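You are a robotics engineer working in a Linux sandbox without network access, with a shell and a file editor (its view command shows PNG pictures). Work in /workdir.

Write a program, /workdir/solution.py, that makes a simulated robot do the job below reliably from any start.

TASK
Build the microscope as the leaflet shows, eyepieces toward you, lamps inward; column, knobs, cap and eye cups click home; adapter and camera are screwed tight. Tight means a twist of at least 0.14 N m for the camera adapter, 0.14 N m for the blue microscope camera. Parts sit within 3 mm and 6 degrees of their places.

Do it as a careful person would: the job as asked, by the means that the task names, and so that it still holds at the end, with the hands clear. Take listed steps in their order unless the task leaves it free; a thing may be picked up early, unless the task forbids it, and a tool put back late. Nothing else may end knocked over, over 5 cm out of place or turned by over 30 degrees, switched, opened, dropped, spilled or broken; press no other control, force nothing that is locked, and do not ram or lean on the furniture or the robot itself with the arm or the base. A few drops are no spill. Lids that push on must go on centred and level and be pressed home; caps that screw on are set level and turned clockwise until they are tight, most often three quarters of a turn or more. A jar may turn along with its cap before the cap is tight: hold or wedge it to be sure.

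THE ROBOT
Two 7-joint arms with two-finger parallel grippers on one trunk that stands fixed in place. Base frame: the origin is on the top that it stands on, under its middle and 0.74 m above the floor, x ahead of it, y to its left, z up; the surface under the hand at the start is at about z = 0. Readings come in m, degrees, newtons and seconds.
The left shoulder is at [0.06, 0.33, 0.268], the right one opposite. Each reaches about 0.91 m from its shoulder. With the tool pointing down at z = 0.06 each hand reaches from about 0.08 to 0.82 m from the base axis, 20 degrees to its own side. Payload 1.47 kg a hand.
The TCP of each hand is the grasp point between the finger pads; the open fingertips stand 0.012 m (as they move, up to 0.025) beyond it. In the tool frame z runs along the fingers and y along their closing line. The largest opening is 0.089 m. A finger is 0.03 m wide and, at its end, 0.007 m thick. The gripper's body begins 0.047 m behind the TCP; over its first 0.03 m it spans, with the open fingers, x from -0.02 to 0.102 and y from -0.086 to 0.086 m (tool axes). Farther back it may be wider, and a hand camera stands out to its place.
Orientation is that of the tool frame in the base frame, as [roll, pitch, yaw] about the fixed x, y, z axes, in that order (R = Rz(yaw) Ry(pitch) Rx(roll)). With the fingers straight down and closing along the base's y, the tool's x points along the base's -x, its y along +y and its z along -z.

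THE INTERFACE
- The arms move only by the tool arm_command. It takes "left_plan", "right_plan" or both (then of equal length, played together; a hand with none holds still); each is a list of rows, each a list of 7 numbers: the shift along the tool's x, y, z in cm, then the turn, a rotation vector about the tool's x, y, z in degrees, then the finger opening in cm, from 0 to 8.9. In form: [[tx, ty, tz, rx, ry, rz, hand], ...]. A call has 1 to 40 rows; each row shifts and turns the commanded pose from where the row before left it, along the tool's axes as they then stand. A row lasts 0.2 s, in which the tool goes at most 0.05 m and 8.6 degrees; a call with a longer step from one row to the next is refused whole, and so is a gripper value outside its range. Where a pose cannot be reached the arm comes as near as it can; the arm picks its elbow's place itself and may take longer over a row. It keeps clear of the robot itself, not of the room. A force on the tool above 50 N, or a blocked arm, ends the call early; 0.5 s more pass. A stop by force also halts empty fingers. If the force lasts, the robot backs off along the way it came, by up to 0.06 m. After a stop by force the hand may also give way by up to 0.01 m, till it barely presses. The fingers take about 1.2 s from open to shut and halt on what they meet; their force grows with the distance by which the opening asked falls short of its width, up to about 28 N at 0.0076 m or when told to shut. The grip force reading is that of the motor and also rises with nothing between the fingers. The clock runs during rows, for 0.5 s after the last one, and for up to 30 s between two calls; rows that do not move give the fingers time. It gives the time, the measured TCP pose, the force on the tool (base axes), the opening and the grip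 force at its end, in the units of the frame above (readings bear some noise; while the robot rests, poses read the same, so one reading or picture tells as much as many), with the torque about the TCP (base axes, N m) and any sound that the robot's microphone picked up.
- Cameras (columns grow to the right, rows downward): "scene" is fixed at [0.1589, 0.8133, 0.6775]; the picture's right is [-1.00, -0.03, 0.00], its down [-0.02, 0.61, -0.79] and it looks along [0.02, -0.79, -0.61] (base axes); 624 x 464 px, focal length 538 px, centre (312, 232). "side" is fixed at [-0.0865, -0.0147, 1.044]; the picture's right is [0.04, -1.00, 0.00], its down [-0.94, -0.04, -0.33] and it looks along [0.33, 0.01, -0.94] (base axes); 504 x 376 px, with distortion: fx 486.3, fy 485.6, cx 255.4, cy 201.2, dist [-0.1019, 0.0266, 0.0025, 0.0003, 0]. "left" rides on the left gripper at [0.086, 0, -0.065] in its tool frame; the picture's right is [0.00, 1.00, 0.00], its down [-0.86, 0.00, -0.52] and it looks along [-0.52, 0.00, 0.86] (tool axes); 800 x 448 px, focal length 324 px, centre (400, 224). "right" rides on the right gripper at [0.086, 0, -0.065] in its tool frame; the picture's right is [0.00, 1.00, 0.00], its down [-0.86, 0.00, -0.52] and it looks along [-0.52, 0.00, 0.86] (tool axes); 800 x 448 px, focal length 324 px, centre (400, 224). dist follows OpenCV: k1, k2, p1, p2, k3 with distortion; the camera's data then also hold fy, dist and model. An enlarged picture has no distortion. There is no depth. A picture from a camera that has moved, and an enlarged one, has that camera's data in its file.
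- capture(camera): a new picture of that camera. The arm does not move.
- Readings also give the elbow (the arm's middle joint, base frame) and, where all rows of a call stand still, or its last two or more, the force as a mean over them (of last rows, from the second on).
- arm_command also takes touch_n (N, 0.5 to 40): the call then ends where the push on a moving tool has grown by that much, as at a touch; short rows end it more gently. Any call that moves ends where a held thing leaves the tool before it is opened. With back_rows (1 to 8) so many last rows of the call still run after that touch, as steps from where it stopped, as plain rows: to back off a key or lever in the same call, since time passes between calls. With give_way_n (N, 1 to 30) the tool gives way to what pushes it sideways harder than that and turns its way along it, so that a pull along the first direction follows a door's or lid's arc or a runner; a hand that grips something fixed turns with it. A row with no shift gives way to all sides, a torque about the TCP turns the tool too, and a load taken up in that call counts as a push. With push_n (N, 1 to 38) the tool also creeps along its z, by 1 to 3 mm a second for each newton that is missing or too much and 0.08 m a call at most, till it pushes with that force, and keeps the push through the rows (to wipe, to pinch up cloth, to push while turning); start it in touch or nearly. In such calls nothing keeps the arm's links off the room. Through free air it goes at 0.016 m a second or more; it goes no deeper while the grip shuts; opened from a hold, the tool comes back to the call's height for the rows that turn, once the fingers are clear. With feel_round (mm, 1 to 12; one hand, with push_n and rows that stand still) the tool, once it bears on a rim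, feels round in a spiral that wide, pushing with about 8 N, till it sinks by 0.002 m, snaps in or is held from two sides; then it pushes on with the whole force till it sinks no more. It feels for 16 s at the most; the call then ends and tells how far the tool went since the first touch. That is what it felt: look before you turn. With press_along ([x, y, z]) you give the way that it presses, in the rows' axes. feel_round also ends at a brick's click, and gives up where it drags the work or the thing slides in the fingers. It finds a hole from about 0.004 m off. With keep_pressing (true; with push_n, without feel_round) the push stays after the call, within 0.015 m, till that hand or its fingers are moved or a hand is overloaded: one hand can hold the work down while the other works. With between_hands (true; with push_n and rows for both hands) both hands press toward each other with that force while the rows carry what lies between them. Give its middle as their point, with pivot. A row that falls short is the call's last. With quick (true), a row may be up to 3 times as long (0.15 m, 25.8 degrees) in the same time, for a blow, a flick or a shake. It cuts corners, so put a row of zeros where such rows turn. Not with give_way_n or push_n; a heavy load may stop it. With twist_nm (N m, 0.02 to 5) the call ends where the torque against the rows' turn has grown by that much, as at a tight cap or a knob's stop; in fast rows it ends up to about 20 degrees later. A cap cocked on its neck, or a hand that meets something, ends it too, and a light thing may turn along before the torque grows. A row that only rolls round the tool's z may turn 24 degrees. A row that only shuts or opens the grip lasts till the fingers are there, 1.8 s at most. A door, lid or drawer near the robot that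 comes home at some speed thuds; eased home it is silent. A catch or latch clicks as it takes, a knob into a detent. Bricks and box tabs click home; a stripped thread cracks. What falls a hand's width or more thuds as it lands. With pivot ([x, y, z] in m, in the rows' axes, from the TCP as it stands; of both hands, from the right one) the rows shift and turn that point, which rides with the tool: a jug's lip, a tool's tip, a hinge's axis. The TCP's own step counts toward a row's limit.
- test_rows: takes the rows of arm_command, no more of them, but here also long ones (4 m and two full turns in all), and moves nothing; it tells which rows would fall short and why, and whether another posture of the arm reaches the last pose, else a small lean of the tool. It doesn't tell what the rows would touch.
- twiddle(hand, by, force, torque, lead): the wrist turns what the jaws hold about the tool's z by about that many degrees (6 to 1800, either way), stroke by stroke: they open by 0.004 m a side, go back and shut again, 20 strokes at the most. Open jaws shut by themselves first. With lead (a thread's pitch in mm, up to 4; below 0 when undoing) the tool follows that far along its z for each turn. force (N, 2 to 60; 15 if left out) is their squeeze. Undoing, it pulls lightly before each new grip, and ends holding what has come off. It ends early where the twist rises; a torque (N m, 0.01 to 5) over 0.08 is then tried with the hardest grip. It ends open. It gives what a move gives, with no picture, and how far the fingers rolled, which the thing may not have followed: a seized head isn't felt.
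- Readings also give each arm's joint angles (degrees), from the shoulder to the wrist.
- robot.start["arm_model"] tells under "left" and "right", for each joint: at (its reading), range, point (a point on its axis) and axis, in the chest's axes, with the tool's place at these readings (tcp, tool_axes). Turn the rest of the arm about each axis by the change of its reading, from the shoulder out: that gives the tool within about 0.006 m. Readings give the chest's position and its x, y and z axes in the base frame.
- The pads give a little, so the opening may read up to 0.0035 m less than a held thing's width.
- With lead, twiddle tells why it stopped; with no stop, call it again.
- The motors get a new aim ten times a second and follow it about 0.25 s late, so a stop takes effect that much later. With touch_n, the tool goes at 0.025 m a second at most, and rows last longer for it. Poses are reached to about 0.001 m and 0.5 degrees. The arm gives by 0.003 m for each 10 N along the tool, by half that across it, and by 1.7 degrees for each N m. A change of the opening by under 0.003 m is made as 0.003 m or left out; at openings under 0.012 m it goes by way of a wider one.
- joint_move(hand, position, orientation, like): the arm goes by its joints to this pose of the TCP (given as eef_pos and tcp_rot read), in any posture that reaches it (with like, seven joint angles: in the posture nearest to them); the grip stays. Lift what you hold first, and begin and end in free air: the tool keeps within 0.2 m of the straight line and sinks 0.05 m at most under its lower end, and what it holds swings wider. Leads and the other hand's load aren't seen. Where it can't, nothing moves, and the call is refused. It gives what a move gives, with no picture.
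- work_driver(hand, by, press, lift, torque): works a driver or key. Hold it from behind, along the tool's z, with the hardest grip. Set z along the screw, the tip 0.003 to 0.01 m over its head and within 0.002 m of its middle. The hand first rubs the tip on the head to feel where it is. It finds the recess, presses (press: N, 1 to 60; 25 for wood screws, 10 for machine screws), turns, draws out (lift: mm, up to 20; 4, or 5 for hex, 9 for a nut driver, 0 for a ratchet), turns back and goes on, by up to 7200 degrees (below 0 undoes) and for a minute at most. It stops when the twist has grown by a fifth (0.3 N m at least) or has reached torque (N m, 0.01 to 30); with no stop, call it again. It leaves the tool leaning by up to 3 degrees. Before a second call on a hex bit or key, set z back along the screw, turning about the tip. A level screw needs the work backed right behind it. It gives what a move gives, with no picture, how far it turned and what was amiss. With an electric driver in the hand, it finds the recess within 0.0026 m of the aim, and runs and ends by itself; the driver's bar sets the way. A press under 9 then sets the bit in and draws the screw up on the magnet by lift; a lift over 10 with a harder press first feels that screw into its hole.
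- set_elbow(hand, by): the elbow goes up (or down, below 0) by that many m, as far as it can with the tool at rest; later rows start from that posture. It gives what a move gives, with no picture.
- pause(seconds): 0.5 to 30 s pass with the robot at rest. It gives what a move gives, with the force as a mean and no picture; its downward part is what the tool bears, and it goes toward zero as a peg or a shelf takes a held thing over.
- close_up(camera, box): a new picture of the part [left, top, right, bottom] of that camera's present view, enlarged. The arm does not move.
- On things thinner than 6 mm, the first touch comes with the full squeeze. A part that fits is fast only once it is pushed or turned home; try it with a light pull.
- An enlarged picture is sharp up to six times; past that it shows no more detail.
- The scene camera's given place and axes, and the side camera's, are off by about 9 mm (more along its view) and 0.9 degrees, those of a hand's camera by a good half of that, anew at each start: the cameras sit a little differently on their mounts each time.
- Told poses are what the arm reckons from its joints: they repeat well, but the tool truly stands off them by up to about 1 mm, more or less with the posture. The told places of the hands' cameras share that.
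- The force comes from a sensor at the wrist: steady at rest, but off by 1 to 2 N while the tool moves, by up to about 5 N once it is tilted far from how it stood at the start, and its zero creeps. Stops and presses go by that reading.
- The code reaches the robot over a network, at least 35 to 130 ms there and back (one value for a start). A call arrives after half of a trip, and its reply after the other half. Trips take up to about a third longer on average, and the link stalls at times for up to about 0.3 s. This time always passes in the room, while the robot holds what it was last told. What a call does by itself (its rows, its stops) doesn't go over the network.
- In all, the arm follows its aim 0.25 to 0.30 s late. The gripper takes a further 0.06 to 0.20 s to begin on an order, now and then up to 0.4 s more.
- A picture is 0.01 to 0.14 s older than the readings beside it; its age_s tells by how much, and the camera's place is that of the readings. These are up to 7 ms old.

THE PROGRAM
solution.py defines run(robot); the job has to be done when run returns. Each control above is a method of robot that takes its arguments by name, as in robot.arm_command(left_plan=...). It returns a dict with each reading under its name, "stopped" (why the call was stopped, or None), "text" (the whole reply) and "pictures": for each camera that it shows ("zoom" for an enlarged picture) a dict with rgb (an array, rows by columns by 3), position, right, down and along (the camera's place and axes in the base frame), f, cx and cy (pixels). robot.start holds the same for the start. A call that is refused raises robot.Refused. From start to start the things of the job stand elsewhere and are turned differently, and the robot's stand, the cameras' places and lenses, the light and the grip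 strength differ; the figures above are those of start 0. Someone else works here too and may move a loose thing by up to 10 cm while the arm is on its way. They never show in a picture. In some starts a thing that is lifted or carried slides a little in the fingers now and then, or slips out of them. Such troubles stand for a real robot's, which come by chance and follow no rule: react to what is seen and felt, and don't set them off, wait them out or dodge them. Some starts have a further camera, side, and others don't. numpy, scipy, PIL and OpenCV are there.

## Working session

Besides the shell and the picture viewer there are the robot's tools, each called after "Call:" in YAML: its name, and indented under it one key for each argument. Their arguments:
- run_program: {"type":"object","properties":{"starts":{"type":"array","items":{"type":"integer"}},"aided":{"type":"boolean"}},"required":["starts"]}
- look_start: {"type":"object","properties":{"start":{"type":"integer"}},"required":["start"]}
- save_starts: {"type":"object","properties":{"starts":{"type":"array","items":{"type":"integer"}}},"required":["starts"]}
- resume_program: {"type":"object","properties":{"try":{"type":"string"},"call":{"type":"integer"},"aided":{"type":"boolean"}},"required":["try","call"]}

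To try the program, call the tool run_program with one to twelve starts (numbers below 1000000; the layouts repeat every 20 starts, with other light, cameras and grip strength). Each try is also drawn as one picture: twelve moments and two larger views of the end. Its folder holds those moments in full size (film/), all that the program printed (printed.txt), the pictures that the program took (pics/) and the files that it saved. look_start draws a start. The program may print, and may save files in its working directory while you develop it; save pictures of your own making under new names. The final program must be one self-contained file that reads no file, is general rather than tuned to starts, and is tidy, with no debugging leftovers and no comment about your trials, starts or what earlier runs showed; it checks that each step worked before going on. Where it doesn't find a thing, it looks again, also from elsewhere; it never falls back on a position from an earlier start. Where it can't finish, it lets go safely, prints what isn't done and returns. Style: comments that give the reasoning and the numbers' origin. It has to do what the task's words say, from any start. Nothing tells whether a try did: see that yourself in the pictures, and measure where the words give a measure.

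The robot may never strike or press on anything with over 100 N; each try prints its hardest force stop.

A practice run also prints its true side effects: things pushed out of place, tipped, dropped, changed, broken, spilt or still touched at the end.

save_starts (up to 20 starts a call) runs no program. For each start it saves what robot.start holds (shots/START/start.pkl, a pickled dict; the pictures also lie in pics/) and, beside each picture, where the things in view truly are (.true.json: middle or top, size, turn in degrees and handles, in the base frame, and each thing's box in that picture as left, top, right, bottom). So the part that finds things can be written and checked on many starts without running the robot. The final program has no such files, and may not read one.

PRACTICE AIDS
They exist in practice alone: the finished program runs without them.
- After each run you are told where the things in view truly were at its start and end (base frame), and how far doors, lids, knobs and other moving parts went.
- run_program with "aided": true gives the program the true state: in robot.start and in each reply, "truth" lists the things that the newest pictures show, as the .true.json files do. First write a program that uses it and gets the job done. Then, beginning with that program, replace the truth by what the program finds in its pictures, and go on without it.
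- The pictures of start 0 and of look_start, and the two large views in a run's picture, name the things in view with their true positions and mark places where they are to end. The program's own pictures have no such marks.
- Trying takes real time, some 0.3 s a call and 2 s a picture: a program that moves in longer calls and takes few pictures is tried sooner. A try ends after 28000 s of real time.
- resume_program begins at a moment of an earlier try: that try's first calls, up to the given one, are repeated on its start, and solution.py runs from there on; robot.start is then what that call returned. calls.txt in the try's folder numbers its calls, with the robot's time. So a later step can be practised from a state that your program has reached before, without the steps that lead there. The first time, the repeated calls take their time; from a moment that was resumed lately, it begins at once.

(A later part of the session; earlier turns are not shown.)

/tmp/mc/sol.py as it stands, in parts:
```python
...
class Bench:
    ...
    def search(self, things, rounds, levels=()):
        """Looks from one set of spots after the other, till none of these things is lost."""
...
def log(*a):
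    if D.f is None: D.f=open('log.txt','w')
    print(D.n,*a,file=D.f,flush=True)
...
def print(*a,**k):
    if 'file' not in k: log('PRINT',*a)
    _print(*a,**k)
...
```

```bash
cd /workdir; awk '$1>=960 && $1<=1125' runs/037_start2/log.txt | grep -v CREEP | sed 's/  */ /g' | cut -c1-215
```

```text
961 r 14 {'touch_n': 4} t1818 p [374.5 72. 173.8] y-91 F [-0.7 -0.4 0.7] M [-0.04, 0.04, -0.06] w40.0 
962 r 1 t1820 p [374. 72. 173.8] y-91 F [-2.3 -0.5 1. ] M [-0.03, 0.01, 0.0] w20.0 
963 r 3 t1821 p [374.1 72. 173.8] y-91 F [-4.3 -1.6 3.4] M [-0.08, 0.03, 0.0] w20.0 
964 r 3 t1822 p [374.2 72.1 173.8] y-91 F [-6.6 -3.1 6.3] M [-0.08, 0.06, 0.03] w20.0 
965 r 3 t1823 p [374.2 72.1 173.8] y-91 F [-7.4 -4. 8.6] M [-0.09, 0.08, 0.05] w20.0 
966 r 3 t1824 p [374.3 72.1 173.7] y-90 F [-9.1 -3.4 10.8] M [-0.03, 0.12, 0.06] w20.0 
967 r 3 t1826 p [374.4 72. 173.6] y-90 F [-9.2 -2.2 12.3] M [-0.01, 0.16, 0.06] w20.0 
968 r 3 t1827 p [374.4 72. 173.6] y-90 F [-9.1 -2. 12.4] M [-0.02, 0.17, 0.09] w20.0 
969 r 3 t1828 p [374.4 72. 173.6] y-90 F [-10.8 -2.7 13.1] M [0.02, 0.17, 0.07] w20.0 
970 r 3 t1829 p [374.4 72. 173.6] y-90 F [-10.2 -0.7 12.6] M [0.02, 0.18, 0.06] w20.0 
971 r 3 {'push_n': 17.33367598540595, 'keep_pressing': True} t1830 p [374.5 72. 173.6] y-90 F [-10.7 -1.4 14.6] M [0.02, 0.23, 0.09] w20.0 q [ 19 7 14 142 112 59 29] 
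972 SEE microscope head [972] True met [0.86] moved [ 0.6 0.4 -0.5 0. -0. 0. ] at [262.8 91.1 122.2 -0. -1.1 1.5]
973 l 3 t1832 p [132.3 119.3 319.8] y1 F [-0.3 -0.2 -0.5] M [0.04, -0.02, 0.04] w30.0 S[ 10 1 -14] 
974 l 17 {'touch_n': 6} t1836 p [172.2 120.1 265.2] y2 F [ 0. -0.4 -0.8] M [0.07, -0.04, 0.05] w30.0 S[ 10 1 -14] 
975 SEE microscope head [972, 975] True met [0.74, 0.39, 0.49, 0.27, 0.28, 0.21, 0.19, 0.14, 0.15, 0.15, 0.18] moved [-0. 0. -0.2 -0. -0. 0. ] at [262.8 91.1 122.1 -0. -1.1 1.5]
975 HOLD 975 [0.92] moved [ 0. -0. 0.3 -0. -0. -0. ]
976 l 5 {'touch_n': 5} t1840 p [176.5 119.8 260.1] y2 F [-0.3 -0.2 -0.5] M [0.04, -0.03, 0.03] w30.0 S[ 10 1 -14] 
981 in off [-0.4 0.2 24. ]
982 l 27 {'touch_n': 5} t1852 p [194.5 120.7 233.4] y2 F [ 0. -0.3 -0.9] M [0.05, -0.04, 0.04] w30.0 S[ 10 1 -13] ['TOUCH']
982 out off [-0.6 0.4 -0.2]
983 l 1 t1853 p [194.4 120.7 233.4] y2 F [-0.1 -0.2 -0.5] M [0.04, -0.06, 0.03] w41.4 S[ 10 1 -14] 
984 l 5 t1854 p [153.3 119.8 290.2] y2 F [-0.1 -0.3 -0.1] M [0.05, -0.02, 0.05] w41.4 S[ 10 1 -13] 
985 SEE microscope head [985] True met [0.83, 0.84, 0.34, 0.34, 0.32, 0.2, 0.18, 0.15, 0.17, 0.15, 0.19] moved [ 1.7 0.4 -0.8 -0. -0. -0.7] at [264.2 90.9 121.8 -0.1 -1.1 0.8]
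985 SEE eyepiece [985] True met [0.95] moved [ 1.1 0. -0.8 -0.1 -0.3 -0. ] at [223.6 121.6 195.9 0.3 -36.4 1.4]
985 FIT None [-0.4 0.1 0.8 0.3 -0.2 0.6] head 1.3 0.2
985 ===== 16 right eyepiece real 3535
985 CHOSE left lean 0/36 w 30 yaw 0 to 1 0.6s
986 r 3 t1857 p [374.5 72. 173.5] y-90 F [-7.6 1.2 9.6] M [0.11, 0.2, 0.0] w20.0 
987 r 3 t1858 p [374.4 72. 173.5] y-90 F [-5.2 2.4 6.7] M [0.15, 0.15, 0.05] w20.0 
988 r 3 t1859 p [374.4 72.1 173.5] y-90 F [-5.1 1.1 5.2] M [0.19, 0.12, 0.08] w20.0 
989 r 3 t1861 p [374.4 72. 173.5] y-90 F [-2.5 2.5 2.2] M [0.23, 0.08, 0.11] w20.0 
990 r 3 t1862 p [374.3 72.1 173.5] y-90 F [-1.1 1.8 3. ] M [0.21, 0.07, 0.17] w20.0 
991 r 3 t1863 p [374.2 72.1 173.5] y-90 F [-1. 1.9 3.1] M [0.19, 0.07, 0.17] w20.0 
992 r 3 t1864 p [374.2 72.1 173.5] y-90 F [-0.3 2.7 0.9] M [0.21, 0.02, 0.15] w20.0 
993 r 3 t1865 p [374.2 72.1 173.6] y-90 F [-0.4 0.1 0.6] M [0.2, 0.02, 0.15] w20.0 
994 r 1 t1866 p [374.1 72.2 173.6] y-91 F [-0.4 -0.4 0.4] M [0.0, 0.05, -0.01] w39.6 ['heard: pop']
995 r 4 t1868 p [372.5 18.8 187.7] y-88 F [-0.5 -0.3 0.4] M [0.0, 0.05, -0.02] w39.6 
996 r swing t1871 p [ 429.6 -360.8 400.6] y0 F [0.1 0. 0.9] M [-0.02, 0.03, 0.02] w39.6 q [ -2 -19 -2 108 -1 92 -4] 
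997 l 1 t1872 p [153.5 119.8 289.9] y2 F [ 0. -0.2 0. ] M [0.05, 0.0, 0.04] w44.8 
998 l swing t1874 p [176.4 -48.1 287.9] y-3 F [ 0. -0.4 -0.2] M [0.09, -0.04, 0.06] w44.8 q [ 85 -14 4 125 -29 77 96] 
999 l swing t1876 p [ 198.5 -215.7 119.8] y-0 F [-0.3 -0.1 -0.3] M [0.01, -0.08, 0.02] w44.8 q [ 58 26 20 103 -10 54 83] 
1000 SEE eyepiece [1000] True met [0.98] moved [ 0.2 1.3 -1. -0.3 -0.3 0. ] at [ 198.4 -213.9 4. -0.3 -0.3 0. ]
1001 l 16 {'touch_n': 6} t1880 p [ 198.5 -213.7 51.3] y-0 F [-0.4 -0.3 0. ] M [0.04, -0.07, 0.03] w44.8 
1002 SEE eyepiece [1002] True met [0.97] moved [-1.3 -0.2 -0.7 0.3 -0.3 0.1] at [ 197.1 -214.1 3.3 -0.1 -0.6 0.1]
1002 SEE eyepiece [1000, 1002] True met [0.75, 0.57, 0.59, 0.44, 0.45] moved [ 0.8 0.3 0.4 0.3 -0.4 0.1] at [ 197.9 -213.8 3.7 0.2 -1.1 0.3]
1003 l 3 t1882 p [ 197.3 -213.8 50.5] y0 F [ 0. -0.4 -0.2] M [0.04, -0.02, 0.02] w44.8 
1004 l 1 t1883 p [ 197.3 -213.8 50.5] y0 F [ 0.1 -0.3 -0.1] M [0.02, -0.01, 0.02] w30.0 
1005 l 9 {'touch_n': 25} t1885 p [ 197.5 -213.8 78.4] y0 F [-0.1 -0.5 -0.9] M [0.06, -0.05, 0.02] w30.0 
1006 l 4 t1888 p [ 196.9 -214.2 118.2] y0 F [ 0. -0.1 -0.8] M [0.01, -0.01, 0.02] w30.0 
1007 l swing t1889 p [164.6 -77.4 322. ] y-5 F [ 0. -0.4 -0.9] M [0.07, -0.03, 0.03] w30.0 q [ 75 -11 12 115 -21 79 87] 
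1008 l swing t1890 p [132.6 58.9 321.7] y1 F [ 0. -0.3 -0.8] M [0.05, -0.03, 0.04] w30.0 q [100 -39 4 141 -33 88 107] ['LIKE [105. -39. 0. 140. -35. 90. 109.]']
1009 r 1 t1891 p [ 429.6 -360. 400.2] y0 F [ 0.2 -0.1 0.8] M [0.0, 0.05, 0.02] w39.6 
1010 r swing t1893 p [ 400.8 -170.9 400.4] y-10 F [ 0.1 -0.3 0.7] M [-0.05, 0.02, 0.01] w39.6 q [ -1 -15 -3 115 46 100 18] 
1011 r swing t1895 p [372.2 19. 188.1] y-90 F [-0.4 -0.2 0.5] M [-0.02, 0.06, -0.01] w39.6 q [ 13 -1 12 149 105 64 32] ['LIKE [ 26. -1. 0. 149. 105. 63. 32.]']
1013 r 14 {'touch_n': 4} t1899 p [375.2 71.9 173.9] y-90 F [-0.4 -0.3 0.5] M [-0.01, 0.05, -0.01] w39.6 
1014 r 1 t1900 p [371.9 72.4 173.6] y-88 F [-5.4 -1.5 1.4] M [0.01, -0.13, 0.13] w20.0 
1015 r 3 t1901 p [372.8 72.4 173.5] y-89 F [-6.2 -1.8 4. ] M [-0.02, -0.01, 0.14] w20.0 
1016 r 3 t1902 p [373.3 72.5 173.5] y-89 F [-7.3 -2.5 6.5] M [-0.04, 0.08, 0.12] w20.0 
1017 r 3 t1903 p [373.6 72.6 173.6] y-89 F [-7.7 -3.1 8.6] M [-0.05, 0.14, 0.11] w20.0 
1018 r 3 t1905 p [373.9 72.4 173.5] y-89 F [-7.8 -2.1 10.2] M [-0.04, 0.21, 0.1] w20.0 
1019 r 3 t1906 p [374.5 72.2 173.4] y-90 F [-9.5 -3.1 12.9] M [0.0, 0.32, 0.09] w20.0 
1020 r 3 t1907 p [374.6 72. 173.3] y-90 F [-8.3 -1.3 12. ] M [0.08, 0.33, 0.08] w20.0 
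1021 r 3 t1908 p [374.6 71.9 173.3] y-90 F [-8.3 -1.5 12.1] M [0.09, 0.33, 0.09] w20.0 
1022 r 3 t1909 p [374.8 71.8 173.2] y-90 F [-9.7 -1.7 12.7] M [0.12, 0.36, 0.05] w20.0 
1023 r 3 {'push_n': 16.993299632783835, 'keep_pressing': True} t1910 p [374.9 71.8 173.2] y-90 F [-10.6 -2.2 14.9] M [0.1, 0.39, 0.05] w20.0 q [ 17 7 16 142 111 59 29] 
1024 SEE microscope head [1024] False met [0.19, 0.15, 0.19, 0.16, 0.23, 0.39, 0.16, 0.29, 0.21, 0.16, 0.19] moved [-0. -0. 0. -0. 0. 0.] at [264.2 90.9 122.5 -0.1 -1.1 0.8]
1025 r 3 t1913 p [374.6 71.7 173.2] y-90 F [-7.7 -0.4 10. ] M [0.16, 0.33, 0.13] w20.0 
1026 r 3 t1914 p [374.3 71.6 173.3] y-90 F [-7.1 0.4 7.9] M [0.19, 0.26, 0.12] w20.0 
1027 r 3 t1915 p [373.5 71.5 173.1] y-89 F [-6. 1.3 5.1] M [0.24, 0.09, 0.13] w20.0 
1028 r 3 t1917 p [373. 71.6 173.2] y-88 F [-5.2 0.6 2.9] M [0.23, -0.03, 0.16] w20.0 
1029 r 3 t1918 p [372.4 71.8 173.2] y-87 F [-4.5 0.9 2.2] M [0.21, -0.17, 0.12] w20.0 
1030 r 3 t1919 p [372.3 71.8 173.2] y-87 F [-4.5 0.9 2.2] M [0.2, -0.17, 0.13] w20.0 
1031 r 3 t1920 p [371.7 71.8 173.3] y-87 F [-3.3 1.8 0.3] M [0.23, -0.3, 0.14] w20.0 
1032 r 3 t1921 p [371.5 72. 173.3] y-87 F [-3.1 0.5 0.3] M [0.17, -0.32, 0.19] w20.0 
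1033 r 1 t1922 p [372.8 70.8 173.3] y-90 F [-0.5 -0.1 0.2] M [0.01, 0.06, -0.01] w39.6 
1034 r 4 t1924 p [372.5 18.8 188.2] y-90 F [-0.6 0. 0.3] M [0.01, 0.05, -0.05] w39.6 
1035 r 7 t1926 p [372. 19.1 308.1] y-90 F [-0.4 -0.1 0.2] M [0.02, 0.06, -0.01] w39.6 
1036 r swing t1929 p [ 429.2 -360.5 400.4] y-0 F [-0.1 -0.1 0.7] M [0.01, 0.02, 0.02] w39.6 q [ -3 -19 -2 108 0 91 -4] 
1037 l swing t1932 p [301.3 -20. 277.1] y90 F [-0.3 -0.4 -0.7] M [0.09, -0.13, 0.03] w30.0 q [ 64 13 0 92 -14 103 154] 
1039 l swing t1934 p [230.2 50.1 377.2] y90 F [-0.2 -0.3 -0.7] M [0.06, -0.13, 0.04] w30.0 q [ 49 -5 18 97 -11 116 154] 
1040 l 4 t1936 p [229.5 50.3 339.6] y90 F [-0.2 -0.2 -0.7] M [0.05, -0.12, 0.04] w30.0 
1042 REFUSED joint_move was refused: it found no way there; nothing moved
1043 l 5 t1938 p [230.4 50.6 420. ] y90 F [-0.3 -0.3 -0.9] M [0.08, -0.15, 0.03] w30.0 
1044 REFUSED joint_move was refused: it found no way there; nothing moved
1045 l swing t1942 p [251.8 118.7 497.4] y16 F [-0.3 -0.1 -0.8] M [-0.01, -0.07, 0.02] w30.0 q [ 13 -24 20 91 11 117 52] 
1046 l swing t1945 p [274. 188.4 277.1] y-45 F [ 0. -0.1 -0.8] M [-0.02, 0.03, 0.01] w30.0 q [-12 -84 20 165 45 78 -52] 
1047 SEE base [1038, 1041, 1047] True met [0.4, 0.42, 0.25, 0.32, 0.38] moved [-0.8 2.1 -0. 0. -0. -1.2] at [261.1 92.7 24.1 -0. -0.3 -1.6]
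1047 SEE microscope head [1038, 1041, 1047] False met [0.13, 0.13, 0.14, 0.13, 0.13, 0.23, 0.13, 0.23, 0.12, 0.15, 0.1] moved [ 0. 0. 0. -0. -0. -0.] at [263.4 93. 122.5 -0.1 -1.1 -0.4]
1047 PRINT The right eyepiece: the head isn't where it was.
1048 l 3 t1950 p [273.9 188.1 277.3] y-45 F [-0.1 0. -0.9] M [-0.03, 0.02, 0.01] w30.0 
1049 l 4 t1952 p [273.7 188.5 317.5] y-45 F [-0.2 -0.1 -0.7] M [-0.01, 0.0, 0.01] w30.0 
1050 REFUSED joint_move was refused: it found no way there; nothing moved
1051 l 4 t1954 p [274.6 188.4 357.3] y-45 F [-0.3 -0.2 -1. ] M [-0.01, -0.02, 0.03] w30.0 
1052 REFUSED joint_move was refused: it found no way there; nothing moved
1053 l 5 t1956 p [274.1 188.2 437.1] y-45 F [-0.1 -0.1 -1.1] M [-0.03, 0.01, 0.01] w30.0 
1054 REFUSED joint_move was refused: it found no way there; nothing moved
1055 REFUSED joint_move was refused: it found no way there; nothing moved
1056 l 4 t1958 p [274. 187.9 477.1] y-45 F [ 0. 0.1 -1.1] M [-0.04, 0.0, 0.0] w30.0 
1057 REFUSED joint_move was refused: it found no way there; nothing moved
1057 PRINT The right eyepiece: no free way for the left hand.
1058 l 3 t1960 p [274. 187.9 477. ] y-45 F [-0.2 0.1 -1. ] M [-0.04, -0.02, 0.0] w30.0 
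1059 l swing t1964 p [ 197.5 -213.7 150.5] y0 F [-0.1 0.1 -0.6] M [-0.01, -0.04, 0.03] w30.0 q [ 58 22 20 102 -10 57 83] 
1060 l 4 t1965 p [ 197.5 -213.9 112.1] y0 F [-0.5 -0.1 -0.7] M [0.0, -0.09, 0.02] w30.0 
1061 HOLD 1061 [0.92] moved [ 0.5 -0. 0.4 -0. -0.2 0. ]
1062 l 10 {'touch_n': 6} t1968 p [ 197.2 -214. 84.2] y0 F [-0.2 0. -1.1] M [-0.01, -0.06, 0.03] w30.0 
1067 in off [ 0.5 0.1 24.1]
1068 l 24 {'touch_n': 5} t1980 p [ 197.1 -214.6 50.6] y0 F [-0.1 0.6 0.4] M [-0.05, -0.01, 0.03] w30.0 ['TOUCH']
1068 out off [ 0.4 -0.7 -0.3]
1069 l 1 t1981 p [ 196.9 -213.7 50.4] y0 F [-0.2 0. -0.5] M [-0.02, -0.05, 0.04] w41.4 
1070 l 5 t1982 p [ 197.3 -214.1 120.7] y0 F [-0.4 0. -0.4] M [-0.01, -0.06, 0.02] w41.4 
1070 CHOSE left lean 1/36 w 30 yaw 30 to 35 0.9s
1071 l 1 t1985 p [ 197.3 -214. 120.4] y0 F [-0.4 0. -0.2] M [-0.01, -0.07, 0.02] w44.8 
1072 l swing t1986 p [ 197.4 -213.6 118.7] y30 F [-0.4 0. -0.5] M [-0.02, -0.07, 0.03] w44.8 q [ 59 25 19 104 -12 53 114] 
1073 SEE eyepiece [1073] True met [0.98] moved [-0.2 -0.9 -0.3 0. 0.1 0. ] at [ 197.7 -214.7 3.4 0.2 -0.9 0.3]
1074 l 16 {'touch_n': 6} t1990 p [ 196.6 -215.3 50.4] y30 F [-0.2 0.2 -0.5] M [-0.04, -0.04, 0.03] w44.8 
1075 SEE eyepiece [1075] True met [0.98] moved [-0.8 -0.2 -0.4 -0. 0.2 0. ] at [ 196.9 -214.8 3.1 0.2 -0.7 0.3]
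1075 SEE eyepiece [1073, 1075] True met [0.98] moved [ 0.8 0.3 0.6 0.1 -0.1 0. ] at [ 197.6 -214.6 3.7 0.3 -0.8 0.3]
1076 l 3 t1992 p [ 197.2 -214.6 51. ] y30 F [-0.1 0.1 -0.3] M [-0.02, -0.03, 0.02] w44.8 
1077 l 1 t1993 p [ 197.1 -214.6 51.1] y30 F [-0.2 0.5 -0.2] M [-0.03, -0.04, 0.02] w29.6 
1078 l 9 {'touch_n': 25} t1995 p [ 197.3 -215. 78.8] y30 F [ 0.1 -0.2 -0.7] M [0.02, 0.0, 0.03] w29.6 
1079 l 4 t1998 p [ 197. -214.9 119.3] y30 F [-0.4 -0.1 -1. ] M [0.01, -0.08, 0.03] w29.6 
1080 l swing t2000 p [162.6 -76.9 322.3] y27 F [-0.1 -0.3 -0.8] M [0.05, -0.04, 0.04] w29.6 q [ 75 -11 12 115 -21 80 117] 
1081 l swing t2001 p [129.4 62.8 322.4] y35 F [-0.4 0.2 -0.7] M [-0.02, -0.05, 0.01] w29.6 q [100 -41 4 141 -33 88 136] ['LIKE [106. -40. 0. 141. -35. 90. 139.]']
1082 r 1 t2002 p [ 429.4 -360.3 400.3] y-0 F [0. 0. 0.7] M [-0.01, 0.03, 0.02] w39.6 
1083 r swing t2005 p [369.9 19. 188.7] y-91 F [-0.5 -0.2 0.5] M [-0.01, 0.05, -0.02] w39.6 q [ 16 -2 10 149 106 63 32] ['LIKE [ 26. -2. 0. 150. 107. 62. 32.]']
1085 r 14 {'touch_n': 4} t2008 p [372.3 71.7 173.1] y-92 F [-0.4 -0.2 0.4] M [0.0, 0.04, -0.01] w39.6 
1086 r 1 t2010 p [371.5 72. 172.9] y-89 F [-3. -0.2 0.5] M [-0.01, -0.32, 0.28] w20.4 
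1087 r 3 t2011 p [372.2 72.1 172.8] y-90 F [-4.6 -1.5 2.8] M [-0.06, -0.14, 0.22] w20.0 
1088 r 3 t2012 p [372.2 72. 172.8] y-89 F [-4.4 -0.8 4. ] M [-0.03, -0.11, 0.21] w20.0 
1089 r 3 t2013 p [373.3 72.1 172.6] y-90 F [-6.3 -2. 8.3] M [-0.08, 0.07, 0.2] w20.0 
1090 r 3 t2015 p [373.7 72.4 172.6] y-90 F [-7.4 -2.8 10.5] M [0.03, 0.24, 0.18] w20.0 
1091 r 3 t2016 p [373.8 72.3 172.6] y-90 F [-7.3 -1.5 10.1] M [0.06, 0.24, 0.18] w20.0 
1092 r 3 t2017 p [374.2 72. 172.6] y-91 F [-9.6 -3.5 14. ] M [0.04, 0.29, 0.27] w20.0 ['heard: snap']
1093 r 3 t2018 p [374.1 72. 172.6] y-90 F [-6.5 0.6 9.4] M [0.16, 0.32, 0.24] w20.0 
1094 r 3 t2019 p [374.2 72. 172.6] y-90 F [-8.8 -0.8 12.3] M [0.12, 0.36, 0.19] w20.0 
1095 r 3 {'push_n': 16.91272535975507, 'keep_pressing': True} t2020 p [374.2 72. 172.6] y-90 F [-9.6 -1.6 14.4] M [0.1, 0.39, 0.21] w20.0 q [ 20 7 14 143 114 58 28] 
1096 SEE microscope head [1096] False met [0.21, 0.18, 0.22, 0.18, 0.24, 0.36, 0.23, 0.37, 0.28, 0.16, 0.19] moved [-0. 0. 0. 0. 0. -0.] at [263.4 93. 122.5 -0.1 -1.1 -0.4]
1097 r 3 t2022 p [374.1 71.9 172.6] y-91 F [-8.6 -0.9 12.5] M [0.03, 0.29, 0.29] w20.0 
1098 r 3 t2024 p [374.1 71.8 172.6] y-90 F [-5.6 1.5 7.3] M [0.11, 0.23, 0.32] w20.0 
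1099 r 3 t2025 p [374. 71.9 172.6] y-91 F [-3.7 0.7 5.3] M [0.13, 0.19, 0.36] w20.0 
1100 r 3 t2026 p [374. 71.8 172.6] y-91 F [-4.6 0.2 3.4] M [0.09, -0.08, 0.16] w20.0 ['heard: pop']
1101 r 3 t2027 p [372.6 71.6 172.6] y-89 F [-3.8 1.4 2.6] M [0.2, -0.13, 0.22] w20.0 
1102 r 3 t2028 p [372.2 71.3 172.6] y-88 F [-2.1 2.3 0.3] M [0.21, -0.27, 0.31] w20.0 
1103 r 3 t2029 p [372.3 71.5 172.6] y-89 F [-3.2 0. 3.1] M [0.11, -0.13, 0.42] w20.0 
1104 r 3 t2030 p [371.9 71.4 172.6] y-88 F [-1.6 1.8 2.8] M [0.21, -0.26, 0.44] w20.0 
1105 r 1 t2032 p [372.5 70.7 171.6] y-91 F [-0.7 -0.1 0.2] M [0.02, 0.04, -0.07] w39.6 
1106 r 4 t2033 p [369.9 18.6 189. ] y-91 F [-0.6 -0.2 0.3] M [0.02, 0.04, -0.04] w39.6 
1107 r 6 t2035 p [370.4 18. 309. ] y-91 F [-0.7 -0.3 0.2] M [0.04, 0.03, -0.06] w39.6 
1108 r swing t2038 p [ 429.4 -360.7 400.7] y-0 F [ 0. -0.1 0.6] M [0.02, 0.02, 0.03] w39.6 q [ -3 -19 -1 108 0 91 -4] 
1109 l swing t2040 p [301.3 -18.4 276.9] y90 F [-0.2 0. -1. ] M [0.06, -0.12, 0.06] w29.6 q [ 63 13 0 92 -14 103 154] 
1111 l swing t2042 p [229.9 51.7 377.6] y90 F [-0.2 -0.1 -0.5] M [0.04, -0.13, 0.05] w29.6 q [ 47 -5 20 97 -12 116 154] 
1112 l 4 t2043 p [229.8 52.5 340. ] y90 F [-0.4 -0.2 -0.9] M [0.06, -0.15, 0.03] w29.6 
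1114 REFUSED joint_move was refused: it found no way there; nothing moved
1115 l 5 t2047 p [230.2 53.2 419.4] y90 F [-0.4 -0.3 -0.8] M [0.07, -0.15, 0.04] w29.6 
1116 REFUSED joint_move was refused: it found no way there; nothing moved
1117 l swing t2050 p [251.6 121.9 497.3] y16 F [-0.3 -0.1 -0.9] M [0.01, -0.05, 0.03] w29.6 q [ 11 -25 20 91 11 118 51] 
1118 l swing t2053 p [272.7 190.4 277. ] y-45 F [-0.1 0.1 -0.9] M [-0.03, 0.01, 0.01] w29.6 q [-12 -85 20 165 45 79 -52] 
1119 SEE base [1110, 1113, 1119] True met [0.34, 0.42, 0.26, 0.41, 0.36] moved [ 2. 1.1 0. -0. -0. -1.1] at [263.2 93.8 24.1 -0. -0.3 -2.8]
1119 SEE microscope head [1110, 1113, 1119] False met [0.13, 0.11, 0.13, 0.14, 0.14, 0.19, 0.13, 0.19, 0.13, 0.15, 0.11] moved [ 0. 0. 0. -0. 0. 0.] at [265.4 94. 122.6 -0.1 -1.1 -1.5]
1119 PRINT The right eyepiece: the head isn't where it was.
1120 l 3 t2060 p [272.5 190.1 277.2] y-45 F [-0.2 0.1 -0.8] M [-0.04, -0.01, 0.02] w29.6 
1121 l 4 t2062 p [272.3 190.9 317.7] y-45 F [-0.3 0. -1.1] M [-0.04, -0.03, 0.0] w29.6 
1122 REFUSED joint_move was refused: it found no way there; nothing moved
1123 l 4 t2064 p [272.5 190.9 357.2] y-45 F [-0.3 0. -1.1] M [-0.04, -0.02, 0.03] w29.6 
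1124 REFUSED joint_move was refused: it found no way there; nothing moved
1125 l 5 t2067 p [272.4 190.7 437. ] y-45 F [-0.4 0.3 -1.1] M [-0.08, -0.04, 0.01] w29.6 
```

```bash
cd /workdir; for r in runs/03*/; do n=$(grep -c "heard: pop" $r/log.txt); rel=$(grep -E " [lr] 1 .* w(39|40)\.[0-9]" $r/log.txt | wc -l); echo "== $r pops $n"; grep -B2 -A1 -E "heard: (pop|snap, pop|pop, )" $r/log.txt | sed 's/  */ /g' | cut -c1-190; done 2>/dev/null | head -120
```

```text
== runs/030_start1/ pops 0
== runs/030_start3/ pops 1
401 CREEP [0.4 0.1 0. ] -> [0.5 0.2 0. ] 0.1 p [260.4 90.7 197.8] F [ 0.6 -0.3 -1.4]
401 in off [ 0.1 0. 42.2]
402 r 30 {'touch_n': 8} t758 p [259.8 90.3 154.8] y30 F [-1.1 -0.8 -1. ] M [0.05, 0.12, 0.01] w58.0 ['heard: pop', 'TOUCH']
402 out off [-1.3 -0.4 -0.8]
== runs/030_start4/ pops 5
458 CREEP [ 0. -0.5 0. ] -> [-0.4 -0. -0. ] 0.1 p [258.7 89.9 198. ] F [ 1.1 -0.4 -1.4]
458 in off [-0.3 -0. 42.1]
459 r 30 {'touch_n': 8} t892 p [259.2 89.5 155.2] y30 F [-0.5 -0.9 -0.6] M [0.08, 0.2, -0.02] w58.1 ['heard: pop', 'TOUCH']
459 out off [-0.4 -0.4 -0.7]
--
482 CREEP [0. 0.1 0. ] -> [0.1 0.1 0. ] 0.2 p [275.4 89.9 208.6] F [ 0.7 -0.3 -5.3]
482 in off [ 0. -0.4 24.3]
483 r 24 {'touch_n': 8} t940 p [275.9 90. 203.6] y0 F [ 0.8 -0.2 -4.1] M [0.04, 0.03, -0.03] w55.9 ['heard: pop', 'TOUCH']
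484 r 4 t941 p [275.2 89.7 205.9] y0 F [ 0.6 -0.3 -5.1] M [0.05, 0.0, -0.02] w55.9 ['heard: snap']
486 CREEP [ 1. -0.2 0. ] -> [ 0.2 -0.2 0. ] -0.6 p [274.3 89.7 207.5] F [ 0.3 -0.3 -4.9]
487 r 23 {'touch_n': 8} t947 p [274.7 90.2 199. ] y0 F [-0.3 -0.2 -4.6] M [0.08, 0.11, -0.03] w55.9 ['heard: pop', 'TOUCH']
488 r 17 {'touch_n': 9} t951 p [273.3 90.1 181.6] y0 F [-3.3 -0.8 0.8] M [0.01, 0.15, -0.04] w55.9 
--
529 SEE microscope head [529] True met [0.32, 0.34, 0.2, 0.51, 0.26, 0.51, 0.33, 0.23, 0.15, 0.21, 0.1] moved [2. 2.7 2.4 0. 0.9 1.2] at [261.2 91. 122.2 -0.1 -1.3 -5.2]
530 l 10 {'touch_n': 3} t1038 p [224.3 176.2 199.4] y67 F [ 0.1 0.3 -0.5] M [-0.09, 0.0, -0.01] w0.0 
531 l 18 {'touch_n': 5} t1042 p [220.1 160.7 196. ] y70 F [ 0.3 0.7 -0.6] M [-0.08, 0.01, -0.05] w0.0 ['heard: pop']
532 l 4 t1044 p [229.4 212. 205.3] y66 F [ 0.2 0.3 -0.2] M [-0.05, -0.01, -0.03] w0.0 
--
693 CREEP [ 0.2 -0.4 0.1] -> [-0.1 -0.2 -0. ] 0.0 p [180. 119.2 253.6] F [ 0.5 0.3 -1.5]
693 in off [-0.3 -0.2 23. ]
694 l 26 {'touch_n': 4} t1451 p [192.6 120. 235.5] y-179 F [-0.7 0.9 -2.3] M [0.01, 0.02, 0.0] w30.0 ['heard: pop', 'TOUCH']
694 out off [-0.5 0.4 1. ]
== runs/030_start7/ pops 7
433 SEE microscope head [433] True met [0.65, 0.56, 0.48, 0.61, 0.71, 0.46, 0.55, 0.25, 0.36, 0.2, 0.12] moved [ 1. -2.7 0.3 -0. 0. 0.5] at [260. 88. 123.2 0. -0.6 0.3]
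434 l 11 {'touch_n': 3} t804 p [223.3 170.8 199.7] y73 F [-5.2 0.8 1.9] M [0.21, -0.24, 0.82] w0.0 
435 l 13 {'touch_n': 5} t807 p [219.5 162. 199.3] y72 F [-5.3 0.4 1.8] M [0.19, -0.24, 0.81] w0.0 ['heard: pop']
436 r 4 t809 p [313. -74.3 82.4] y-180 F [ 0.4 0.3 -0.3] M [-0.07, 0.05, 0.0] w29.5 
--
495 SEE microscope head [495] True met [0.63, 0.58, 0.44, 0.67, 0.68, 0.43, 0.46, 0.19, 0.31, 0.19, 0.18] moved [1.3 1.4 0.9 0. 0.9 1.5] at [261. 91.8 121.8 0.1 -0.7 -1.2]
496 l 10 {'touch_n': 3} t970 p [225.1 173.8 200.1] y71 F [-5.5 0.8 1.3] M [0.14, -0.22, 0.83] w0.0 
497 l 16 {'touch_n': 5} t974 p [219.9 161. 197.5] y71 F [-5.6 0.9 1.4] M [0.14, -0.25, 0.85] w0.0 ['heard: pop']
498 l 4 t975 p [230.4 210.9 206.1] y69 F [-5.6 0.6 1.6] M [0.19, -0.24, 0.84] w0.0 
--
588 SEE microscope head [588] True met [0.35, 0.52, 0.11, 0.41, 0.31, 0.14, 0.59, 0.12, 0.23, 0.27, 0.18] moved [ 0.4 -2.6 2.1 0.7 1.3 -6.7] at [257.4 89.2 119.7 1.2 -1. -6.7]
589 l 11 {'touch_n': 3} t1196 p [265.5 153.4 160.8] y71 F [-5.5 0.7 1.2] M [0.11, -0.23, 0.84] w0.0 ['stops so far: 1, the hardest at 50 N']
590 l 13 {'touch_n': 5} t1199 p [264.3 143.1 158.5] y72 F [-4.9 2. 1.1] M [0.17, -0.26, 0.84] w0.0 ['heard: pop', 'stops so far: 1, the hardest at 50 N']
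591 l 4 t1201 p [275.3 191.9 167. ] y65 F [-5.9 0.4 1.3] M [0.13, -0.26, 0.86] w0.0 ['stops so far: 1, the hardest at 50 N']
--
655 SEE microscope head [655] True met [0.62, 0.38, 0.26, 0.41, 0.6, 0.35, 0.43, 0.17, 0.25, 0.23, 0.23] moved [ 1.1 -2. 2.3 -0.2 0.9 -1.6] at [260.1 89.1 123.2 0.4 -0.8 2.3]
656 r 10 {'touch_n': 3} t1335 p [222.6 5.9 200.3] y-71 F [-0.7 0.5 1.7] M [-0.25, -0.04, -0.12] w0.0 ['stops so far: 1, the hardest at 50 N']
657 r 16 {'touch_n': 5} t1339 p [219.2 19.1 197.5] y-71 F [-1. -0.8 1.8] M [-0.17, -0.01, -0.13] w0.0 ['heard: pop', 'stops so far: 1, the hardest at 50 N']
658 r 4 t1341 p [228.9 -31. 205.9] y-66 F [-0.7 0.6 1.4] M [-0.2, -0.02, -0.13] w0.0 ['stops so far: 1, the hardest at 50 N']
--
722 SEE microscope head [722] True met [0.53, 0.31, 0.35, 0.32, 0.51, 0.35, 0.39, 0.15, 0.16, 0.16, 0.26] moved [ 0.9 -3.2 1.8 0.2 0.9 -0.3] at [261.7 88.2 123.2 0.2 -2. 2.3]
723 r 10 {'touch_n': 3} t1476 p [222.9 5.8 200.1] y-67 F [-0.7 0.6 0.9] M [-0.15, 0.0, -0.11] w0.0 ['stops so far: 1, the hardest at 50 N']
724 r 16 {'touch_n': 5} t1480 p [219.5 18.9 197.5] y-67 F [-0.6 0.4 0.8] M [-0.13, 0.01, -0.11] w0.0 ['heard: pop', 'stops so far: 1, the hardest at 50 N']
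725 r 4 t1481 p [228.8 -29.3 205.8] y-61 F [-0.7 0.6 1.2] M [-0.19, 0.0, -0.12] w0.0 ['stops so far: 1, the hardest at 50 N']
--
805 l 15 {'touch_n': 6} t1651 p [164.5 63.3 273.6] y178 F [-4.5 1.3 0. ] M [-0.13, -0.57, -0.11] w26.9 ['stops so far: 1, the hardest at 50 N']
806 l 17 {'touch_n': 3} t1654 p [169. 62.7 266.3] y178 F [-4.5 1.4 0.7] M [-0.14, -0.53, -0.1] w26.9 ['stops so far: 1, the hardest at 50 N', 'TOUCH']
807 l 17 {'touch_n': 17} t1657 p [171.5 59.4 265.2] y178 F [-5. 2.2 2. ] M [-0.11, -0.52, -0.06] w24.0 ['heard: pop, snap', 'stops so far: 1, the hardest at 50 N', 'TOUCH']
808 l 22 {'touch_n': 24} t1662 p [177.2 54.2 259.2] y178 F [-15. -1.1 17.8] M [-0.38, -0.73, -0.22] w29.3 ['stops so far: 1, the hardest at 50 N']
--
840 SEE microscope head [840] True met [0.7, 0.71, 0.3, 0.65, 0.61, 0.18, 0.33, 0.2, 0.45, 0.2, 0.29] moved [ 0.5 -1.5 0.8 0.3 0.7 -0. ] at [261.4 89.6 122.5 0.2 -1. 17.6]
841 r 10 {'touch_n': 3} t1741 p [225.2 -3.5 201.8] y-71 F [-0.8 0.7 0.8] M [-0.13, 0.01, -0.14] w0.0 ['stops so far: 1, the hardest at 50 N']
842 r 26 {'touch_n': 5} t1747 p [219.2 19. 197.3] y-71 F [-0.9 -1.2 1.7] M [-0.1, 0.03, -0.05] w0.0 ['heard: pop', 'stops so far: 1, the hardest at 50 N']
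843 r 5 t1748 p [233.4 -39.2 207.8] y-66 F [-0.6 0.9 1. ] M [-0.16, 0.02, -0.11] w0.0 ['stops so far: 1, the hardest at 50 N']
== runs/031_start7/ pops 6
398 CREEP [-0.9 -0.2 -0. ] -> [0. 0.1 0. ] 0.4 p [257.8 89.8 198.3] F [ 0.8 -0.2 -1. ]
398 in off [ 0. 0. 42.4]
399 r 30 {'touch_n': 8} t742 p [258.7 89.9 155.2] y-180 F [ 0.3 -0.5 0.4] M [-0.02, 0.02, -0.01] w58.1 ['heard: pop', 'TOUCH']
399 out off [ 0.3 0.1 -0.7]
--
440 CREEP [0.1 0.2 0. ] -> [ 0.7 -0.7 0. ] -0.6 p [276.8 89.2 207.5] F [ 0.8 0.4 -5. ]
440 in off [ 0.8 -0.3 23.4]
441 r 23 {'touch_n': 8} t817 p [276.3 90.2 202.1] y-0 F [-0.2 -0.4 -5. ] M [0.02, -0.03, 0.0] w55.9 ['heard: pop', 'TOUCH']
442 r 4 t818 p [276.4 90. 206.9] y0 F [ 0.5 0. -5. ] M [-0.03, -0.05, 0.0] w55.9 
--
495 r 40 {'push_n': 2, 'give_way_n': 1.5, 'twist_nm': 0.08} t969 p [278.7 88.7 239.9] y38 F [ 0.6 -1.9 2.9] M [-0.13, 0.04, 0.03] w29.5 q [ 37 0 26 115 -1 64 25] 
496 r 27 {'push_n': 2, 'give_way_n': 1.5, 'twist_nm': 0.08} t974 p [278.7 88.4 239.7] y-50 F [0.9 0. 0.9] M [-0.01, 0.05, -0.07] w29.5 q [ 37 0 26 115 -1 64 113] ['stopped in row 23 (right h
497 r 2 {'push_n': 8} t975 p [277.6 89.1 239. ] y-51 F [-2.3 -1.1 8.1] M [-0.16, 0.04, 0.12] w29.5 q [ 37 0 26 115 -1 64 115] ['heard: pop']
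498 r 2 {'push_n': 8} t976 p [277.7 89.6 238.9] y-53 F [-3.2 -2.1 9.5] M [-0.23, 0.09, 0.13] w29.5 q [ 37 0 26 115 -2 64 117] 
--
571 r 1 t1139 p [278.9 87.9 273.7] y-161 F [-0.2 -0.1 0.4] M [-0.02, -0.04, 0.01] w42.0 
572 r 40 {'push_n': 2, 'give_way_n': 1.5, 'twist_nm': 0.08} t1150 p [279.5 88.6 273.2] y39 F [-0.5 -0.2 2.8] M [-0.07, -0.06, 0.02] w42.0 q [ 37 -1 26 110 0 70 23] 
573 r 27 {'push_n': 2, 'give_way_n': 1.5, 'twist_nm': 0.08} t1156 p [278.4 88.5 272.2] y-69 F [-1.4 0.1 2.7] M [-0.1, -0.05, 0.01] w42.0 q [ 36 -1 27 111 0 70 131] ['heard: pop']
574 r 1 t1157 p [278.6 88.1 271.8] y-69 F [-0.3 0.3 0. ] M [-0.07, -0.06, 0.0] w61.9 
--
580 r 2 {'push_n': 8} t1167 p [278.8 88.4 273.7] y-177 F [-0.8 -2. 7.8] M [-0.21, 0.05, 0.12] w42.0 q [ 37 -1 26 110 0 70 -121] 
581 r 2 {'push_n': 8} t1168 p [278.6 88.5 273.7] y-178 F [-1. -2.5 7.9] M [-0.15, 0.04, 0.13] w42.0 q [ 37 -1 26 110 0 70 -119] 
582 r 2 {'push_n': 8} t1168 p [277.3 89.3 272.7] y179 F [-2.5 -1.4 7.7] M [-0.24, 0.01, 0.05] w42.0 q [ 37 -1 26 110 0 70 -117] ['heard: pop']
583 r 2 {'push_n': 8} t1170 p [277. 89.3 272.6] y177 F [-1.9 -0.8 7.2] M [-0.2, -0.08, 0.14] w42.0 q [ 37 -1 26 110 0 70 -114] 
--
618 l 4 t1230 p [235. 217.4 210. ] y70 F [-5.8 0.9 1.7] M [0.19, -0.24, 0.87] w0.0 
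619 l 11 {'touch_n': 3} t1233 p [224.3 177.3 200.5] y70 F [-5.4 0.7 1.5] M [0.16, -0.23, 0.83] w0.0 
620 l 19 {'touch_n': 8} t1238 p [220.2 161.7 197.4] y71 F [-6.2 3.6 2.3] M [0.13, -0.24, 0.8] w0.0 ['heard: pop']
621 l 4 t1239 p [234.4 216.5 209.8] y71 F [-5.4 0.8 1.2] M [0.13, -0.24, 0.82] w0.0 
== runs/032_start7/ pops 1
405 ramp [-10.2 0.8 1.5] [-0.8 -1. -0.1]
406 ramp [-10.2 0.8 1.5] [-0.8 -1. -0.1]
407 l 3 t736 p [368.5 106.6 174.3] y86 F [-2.2 0.3 1.5] M [0.13, -0.72, 0.96] w19.9 ['heard: pop']
407 ramp [-4.3 0.6 -0.1] [-3.9 -1.4 1. ]
== runs/033_start7/ pops 0
== runs/034_start7/ pops 3
540 r 3 t1036 p [279.7 88.2 240.9] y-161 F [ 0. 0.3 -0.3] M [-0.07, -0.03, -0.01] w46.8 
541 r 1 t1037 p [279.6 88.6 240.8] y-161 F [0. 0.5 0.4] M [0.07, 0.04, -0.02] w29.3 
542 r 40 {'push_n': 2, 'give_way_n': 1.5, 'twist_nm': 0.08} t1049 p [278.8 87.9 239.9] y39 F [-0.4 -0.3 2.7] M [-0.04, 0.06, 0.01] w29.3 q [ 46 1 16 114 -1 66 23] ['heard: pop']
543 r 27 {'push_n': 2, 'give_way_n': 1.5, 'twist_nm': 0.08} t1055 p [278.3 87.8 239.6] y-69 F [-0.6 -0.7 2.2] M [0.02, -0.03, 0.02] w29.3 q [ 45 0 18 116 -1 64 132] 
--
653 r 40 {'push_n': 2, 'give_way_n': 1.5, 'twist_nm': 0.08} t1320 p [280.3 87.1 273.1] y-175 F [-0.2 0.8 0.9] M [-0.08, -0.01, -0.07] w42.0 q [ 37 -1 25 111 0 70 -123] ['stopped in row 5 (ri
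654 r 3 t1321 p [280.2 87.8 273.2] y-175 F [ 0.7 -1.3 0.5] M [-0.18, -0.09, 0.0] w42.0 
655 r 3 t1322 p [280.2 89.6 272.8] y-175 F [-0.9 -1.7 0.7] M [-0.25, -0.01, -0.01] w42.0 ['heard: pop']
656 r 3 t1324 p [280.5 90.2 272.9] y-175 F [-1.2 -2. 0.5] M [-0.28, -0.04, 0.01] w42.0 
--
842 l 14 {'touch_n': 6} t1653 p [168.2 124.8 272. ] y113 F [-4.1 1.1 0. ] M [-0.13, -0.54, -0.08] w26.4 
843 l 15 {'touch_n': 3} t1656 p [172.2 124. 266.8] y113 F [-4.5 1.4 0.2] M [-0.15, -0.54, -0.08] w26.4 ['TOUCH']
844 l 17 {'touch_n': 17} t1658 p [172.5 123.6 265.3] y113 F [-4.1 1.2 0. ] M [-0.13, -0.53, -0.09] w26.4 ['heard: pop, snap', 'TOUCH']
845 l 5 t1660 p [132.2 125.9 320.8] y113 F [-4.1 1.4 -0.1] M [-0.16, -0.53, -0.11] w26.4 
== runs/035_start7/ pops 0
== runs/036_start7/ pops 0
== runs/037_start1/ pops 0
== runs/037_start10/ pops 0
== runs/037_start12/ pops 0
```

```bash
cd /workdir; for r in 037_start2 037_start12 036_start7 035_start7; do echo == $r; python3 - <<E
import re
L=[re.sub(' +',' ',l.rstrip()) for l in open('runs/$r/log.txt')]
for i,l in enumerate(L):
    if l.split()[1:2]==['=====']: step=l.split()[2:5]
    if re.search(r' [lr] 1 t.* w(39|40)\.\d',l) and re.search(r' w(19|20)\.\d',L[i-1]): print(step, L[i-1][:120],'||',l[-60:])
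E
done
```

```text
== 037_start2
['14', 'camera', 'real'] 873 l 3 t1659 p [374.2 106.8 172.9] y89 F [-0.3 -0.4 0. ] M [-0.24, 0.3, 0.12] w20.0 || .3 107. 172.9] y87 F [0. 0. 0.] M [-0.05, 0.08, -0.01] w39.6
['14', 'camera', 'real'] 916 r 3 t1739 p [374. 72.9 173.4] y-90 F [-0.1 0.3 0.9] M [0.22, 0.04, 0.2] w20.0 || 4 172.9] y-91 F [-0.5 -0.4 0.6] M [-0.04, 0.04, -0.02] w39.6
['15', 'left', 'eyepiece'] 941 l 3 t1783 p [374.9 104.8 173.6] y89 F [-0.6 -0.2 0.5] M [-0.06, 0.31, 0.06] w20.0 || .8 173.5] y87 F [-0.1 -0.1 -0.2] M [-0.07, 0.06, 0.01] w39.6
['16', 'right', 'eyepiece'] 993 r 3 t1865 p [374.2 72.1 173.6] y-90 F [-0.4 0.1 0.6] M [0.2, 0.02, 0.15] w20.0 ||  F [-0.4 -0.4 0.4] M [0.0, 0.05, -0.01] w39.6 ['heard: pop']
['16', 'right', 'eyepiece'] 1032 r 3 t1921 p [371.5 72. 173.3] y-87 F [-3.1 0.5 0.3] M [0.17, -0.32, 0.19] w20.0 || .8 173.3] y-90 F [-0.5 -0.1 0.2] M [0.01, 0.06, -0.01] w39.6
['16', 'right', 'eyepiece'] 1104 r 3 t2030 p [371.9 71.4 172.6] y-88 F [-1.6 1.8 2.8] M [0.21, -0.26, 0.44] w20.0 || .7 171.6] y-91 F [-0.7 -0.1 0.2] M [0.02, 0.04, -0.07] w39.6
['16', 'right', 'eyepiece'] 1175 r 3 t2139 p [373.1 70.9 173.9] y-92 F [-3.3 0.6 2.3] M [0.24, -0.14, 0.47] w20.0 || .9 172.9] y-93 F [-0.6 -0.2 0.4] M [0.01, 0.04, -0.05] w39.6
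['16', 'right', 'eyepiece'] 1217 r 3 t2196 p [372.8 71.3 173.7] y-90 F [-3.4 0.3 2.5] M [0.21, -0.14, 0.38] w20.0 || 9.6 173.4] y-93 F [-1. -0.2 0.3] M [0.02, 0.04, -0.11] w39.6
['16', 'right', 'eyepiece'] 1280 r 3 t2289 p [373. 70.4 173.4] y-91 F [-2.7 1.7 0.4] M [0.24, -0.17, 0.44] w20.0 || .7 173.5] y-94 F [-0.9 -0.2 0.3] M [0.02, 0.04, -0.08] w39.6
['16', 'right', 'eyepiece'] 1322 r 3 t2343 p [373.5 71.7 173.7] y-91 F [-2.3 2. 1. ] M [0.19, 0.28, 0.42] w20.0 || F [-0.9 -0.1 0.4] M [0.01, 0.05, -0.09] w39.6 ['heard: pop']
== 037_start12
['14', 'camera', 'real'] 569 l 3 t1108 p [374.5 108.2 172.3] y90 F [ 0.3 0.3 -1.6] M [-0.43, -0.1, -0.17] w20.1 || 08.2 172.2] y90 F [-0.2 0.5 -1.4] M [-0.19, 0.0, 0.02] w40.3
['15', 'left', 'eyepiece'] 603 r 3 t1167 p [374.4 73.4 173.8] y-89 F [-0.2 2.3 1.3] M [0.0, -0.01, -0.02] w20.1 || 73.5 174. ] y-89 F [-0.5 1.7 0.8] M [-0.2, 0.0, -0.09] w40.3
['16', 'right', 'eyepiece'] 652 r 3 t1250 p [374.6 72. 172.8] y-89 F [-1.4 3.8 3.6] M [-0.05, 0.05, -0.02] w20.1 || 7 172.4] y-90 F [-0.6 1.7 0.9] M [-0.22, -0.01, -0.09] w40.3
['17', 'left', 'eye'] 702 r 3 t1348 p [374.8 72.2 173.2] y-89 F [-0.8 4.8 1.6] M [-0.06, 0.0, -0.05] w20.1 || 2 173.3] y-89 F [-0.8 1.6 1.1] M [-0.23, -0.02, -0.13] w40.3
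['17', 'left', 'eye'] 751 l 3 t1423 p [375.2 108.2 173.5] y89 F [-0.2 0.4 -1. ] M [-0.29, 0.15, -0.08] w20.1 || .3 173.4] y89 F [-0.2 0.5 -1.1] M [-0.14, -0.01, 0.01] w40.3
['18', 'right', 'eye'] 786 r 3 t1484 p [375.2 72.8 172.9] y-89 F [-1.5 4.1 3.8] M [-0.06, 0.04, -0.01] w20.1 || 2.7 172.5] y-90 F [-0.5 1.5 1.2] M [-0.24, 0.0, -0.09] w40.3
['18', 'right', 'eye'] 844 l 3 t1573 p [375.5 107.9 172.5] y90 F [ 0.2 0.4 -1.4] M [-0.39, -0.08, -0.11] w20.1 || 8. 172.5] y90 F [ 0.1 0.2 -1.3] M [-0.15, 0.01, -0.01] w40.3
['18', 'right', 'eye'] 881 r 3 t1633 p [375.5 73.4 173.5] y-89 F [-0.4 4.4 1.9] M [-0.06, 0.01, 0.01] w20.1 || 2.3 173.9] y-89 F [-0.5 1.6 1.3] M [-0.28, 0.01, -0.1] w40.3
['18', 'right', 'eye'] 909 l 3 t1680 p [375.7 108.8 173.6] y90 F [ 0.2 0.3 -1.3] M [-0.34, -0.05, -0.14] w20.1 || 9. 173.5] y90 F [ 0.1 0.5 -1.3] M [-0.17, 0.01, -0.01] w40.3
== 036_start7
['14', 'camera', 'real'] 657 l 3 t1314 p [373.6 108.2 173.5] y89 F [-7.7 1. 1.2] M [-0.13, -0.39, 1.15] w19.9 || 108.1 173.6] y90 F [-7. 1.1 1.3] M [0.13, -0.28, 1.04] w39.6
['14', 'camera', 'real'] 714 r 3 t1424 p [373.6 72.2 173.4] y-90 F [-1.5 3. 1.3] M [0.04, 0.1, 0.03] w19.9 || .1 173.5] y-89 F [-0.9 0.5 1.2] M [-0.18, 0.04, -0.16] w39.6
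== 035_start7
```

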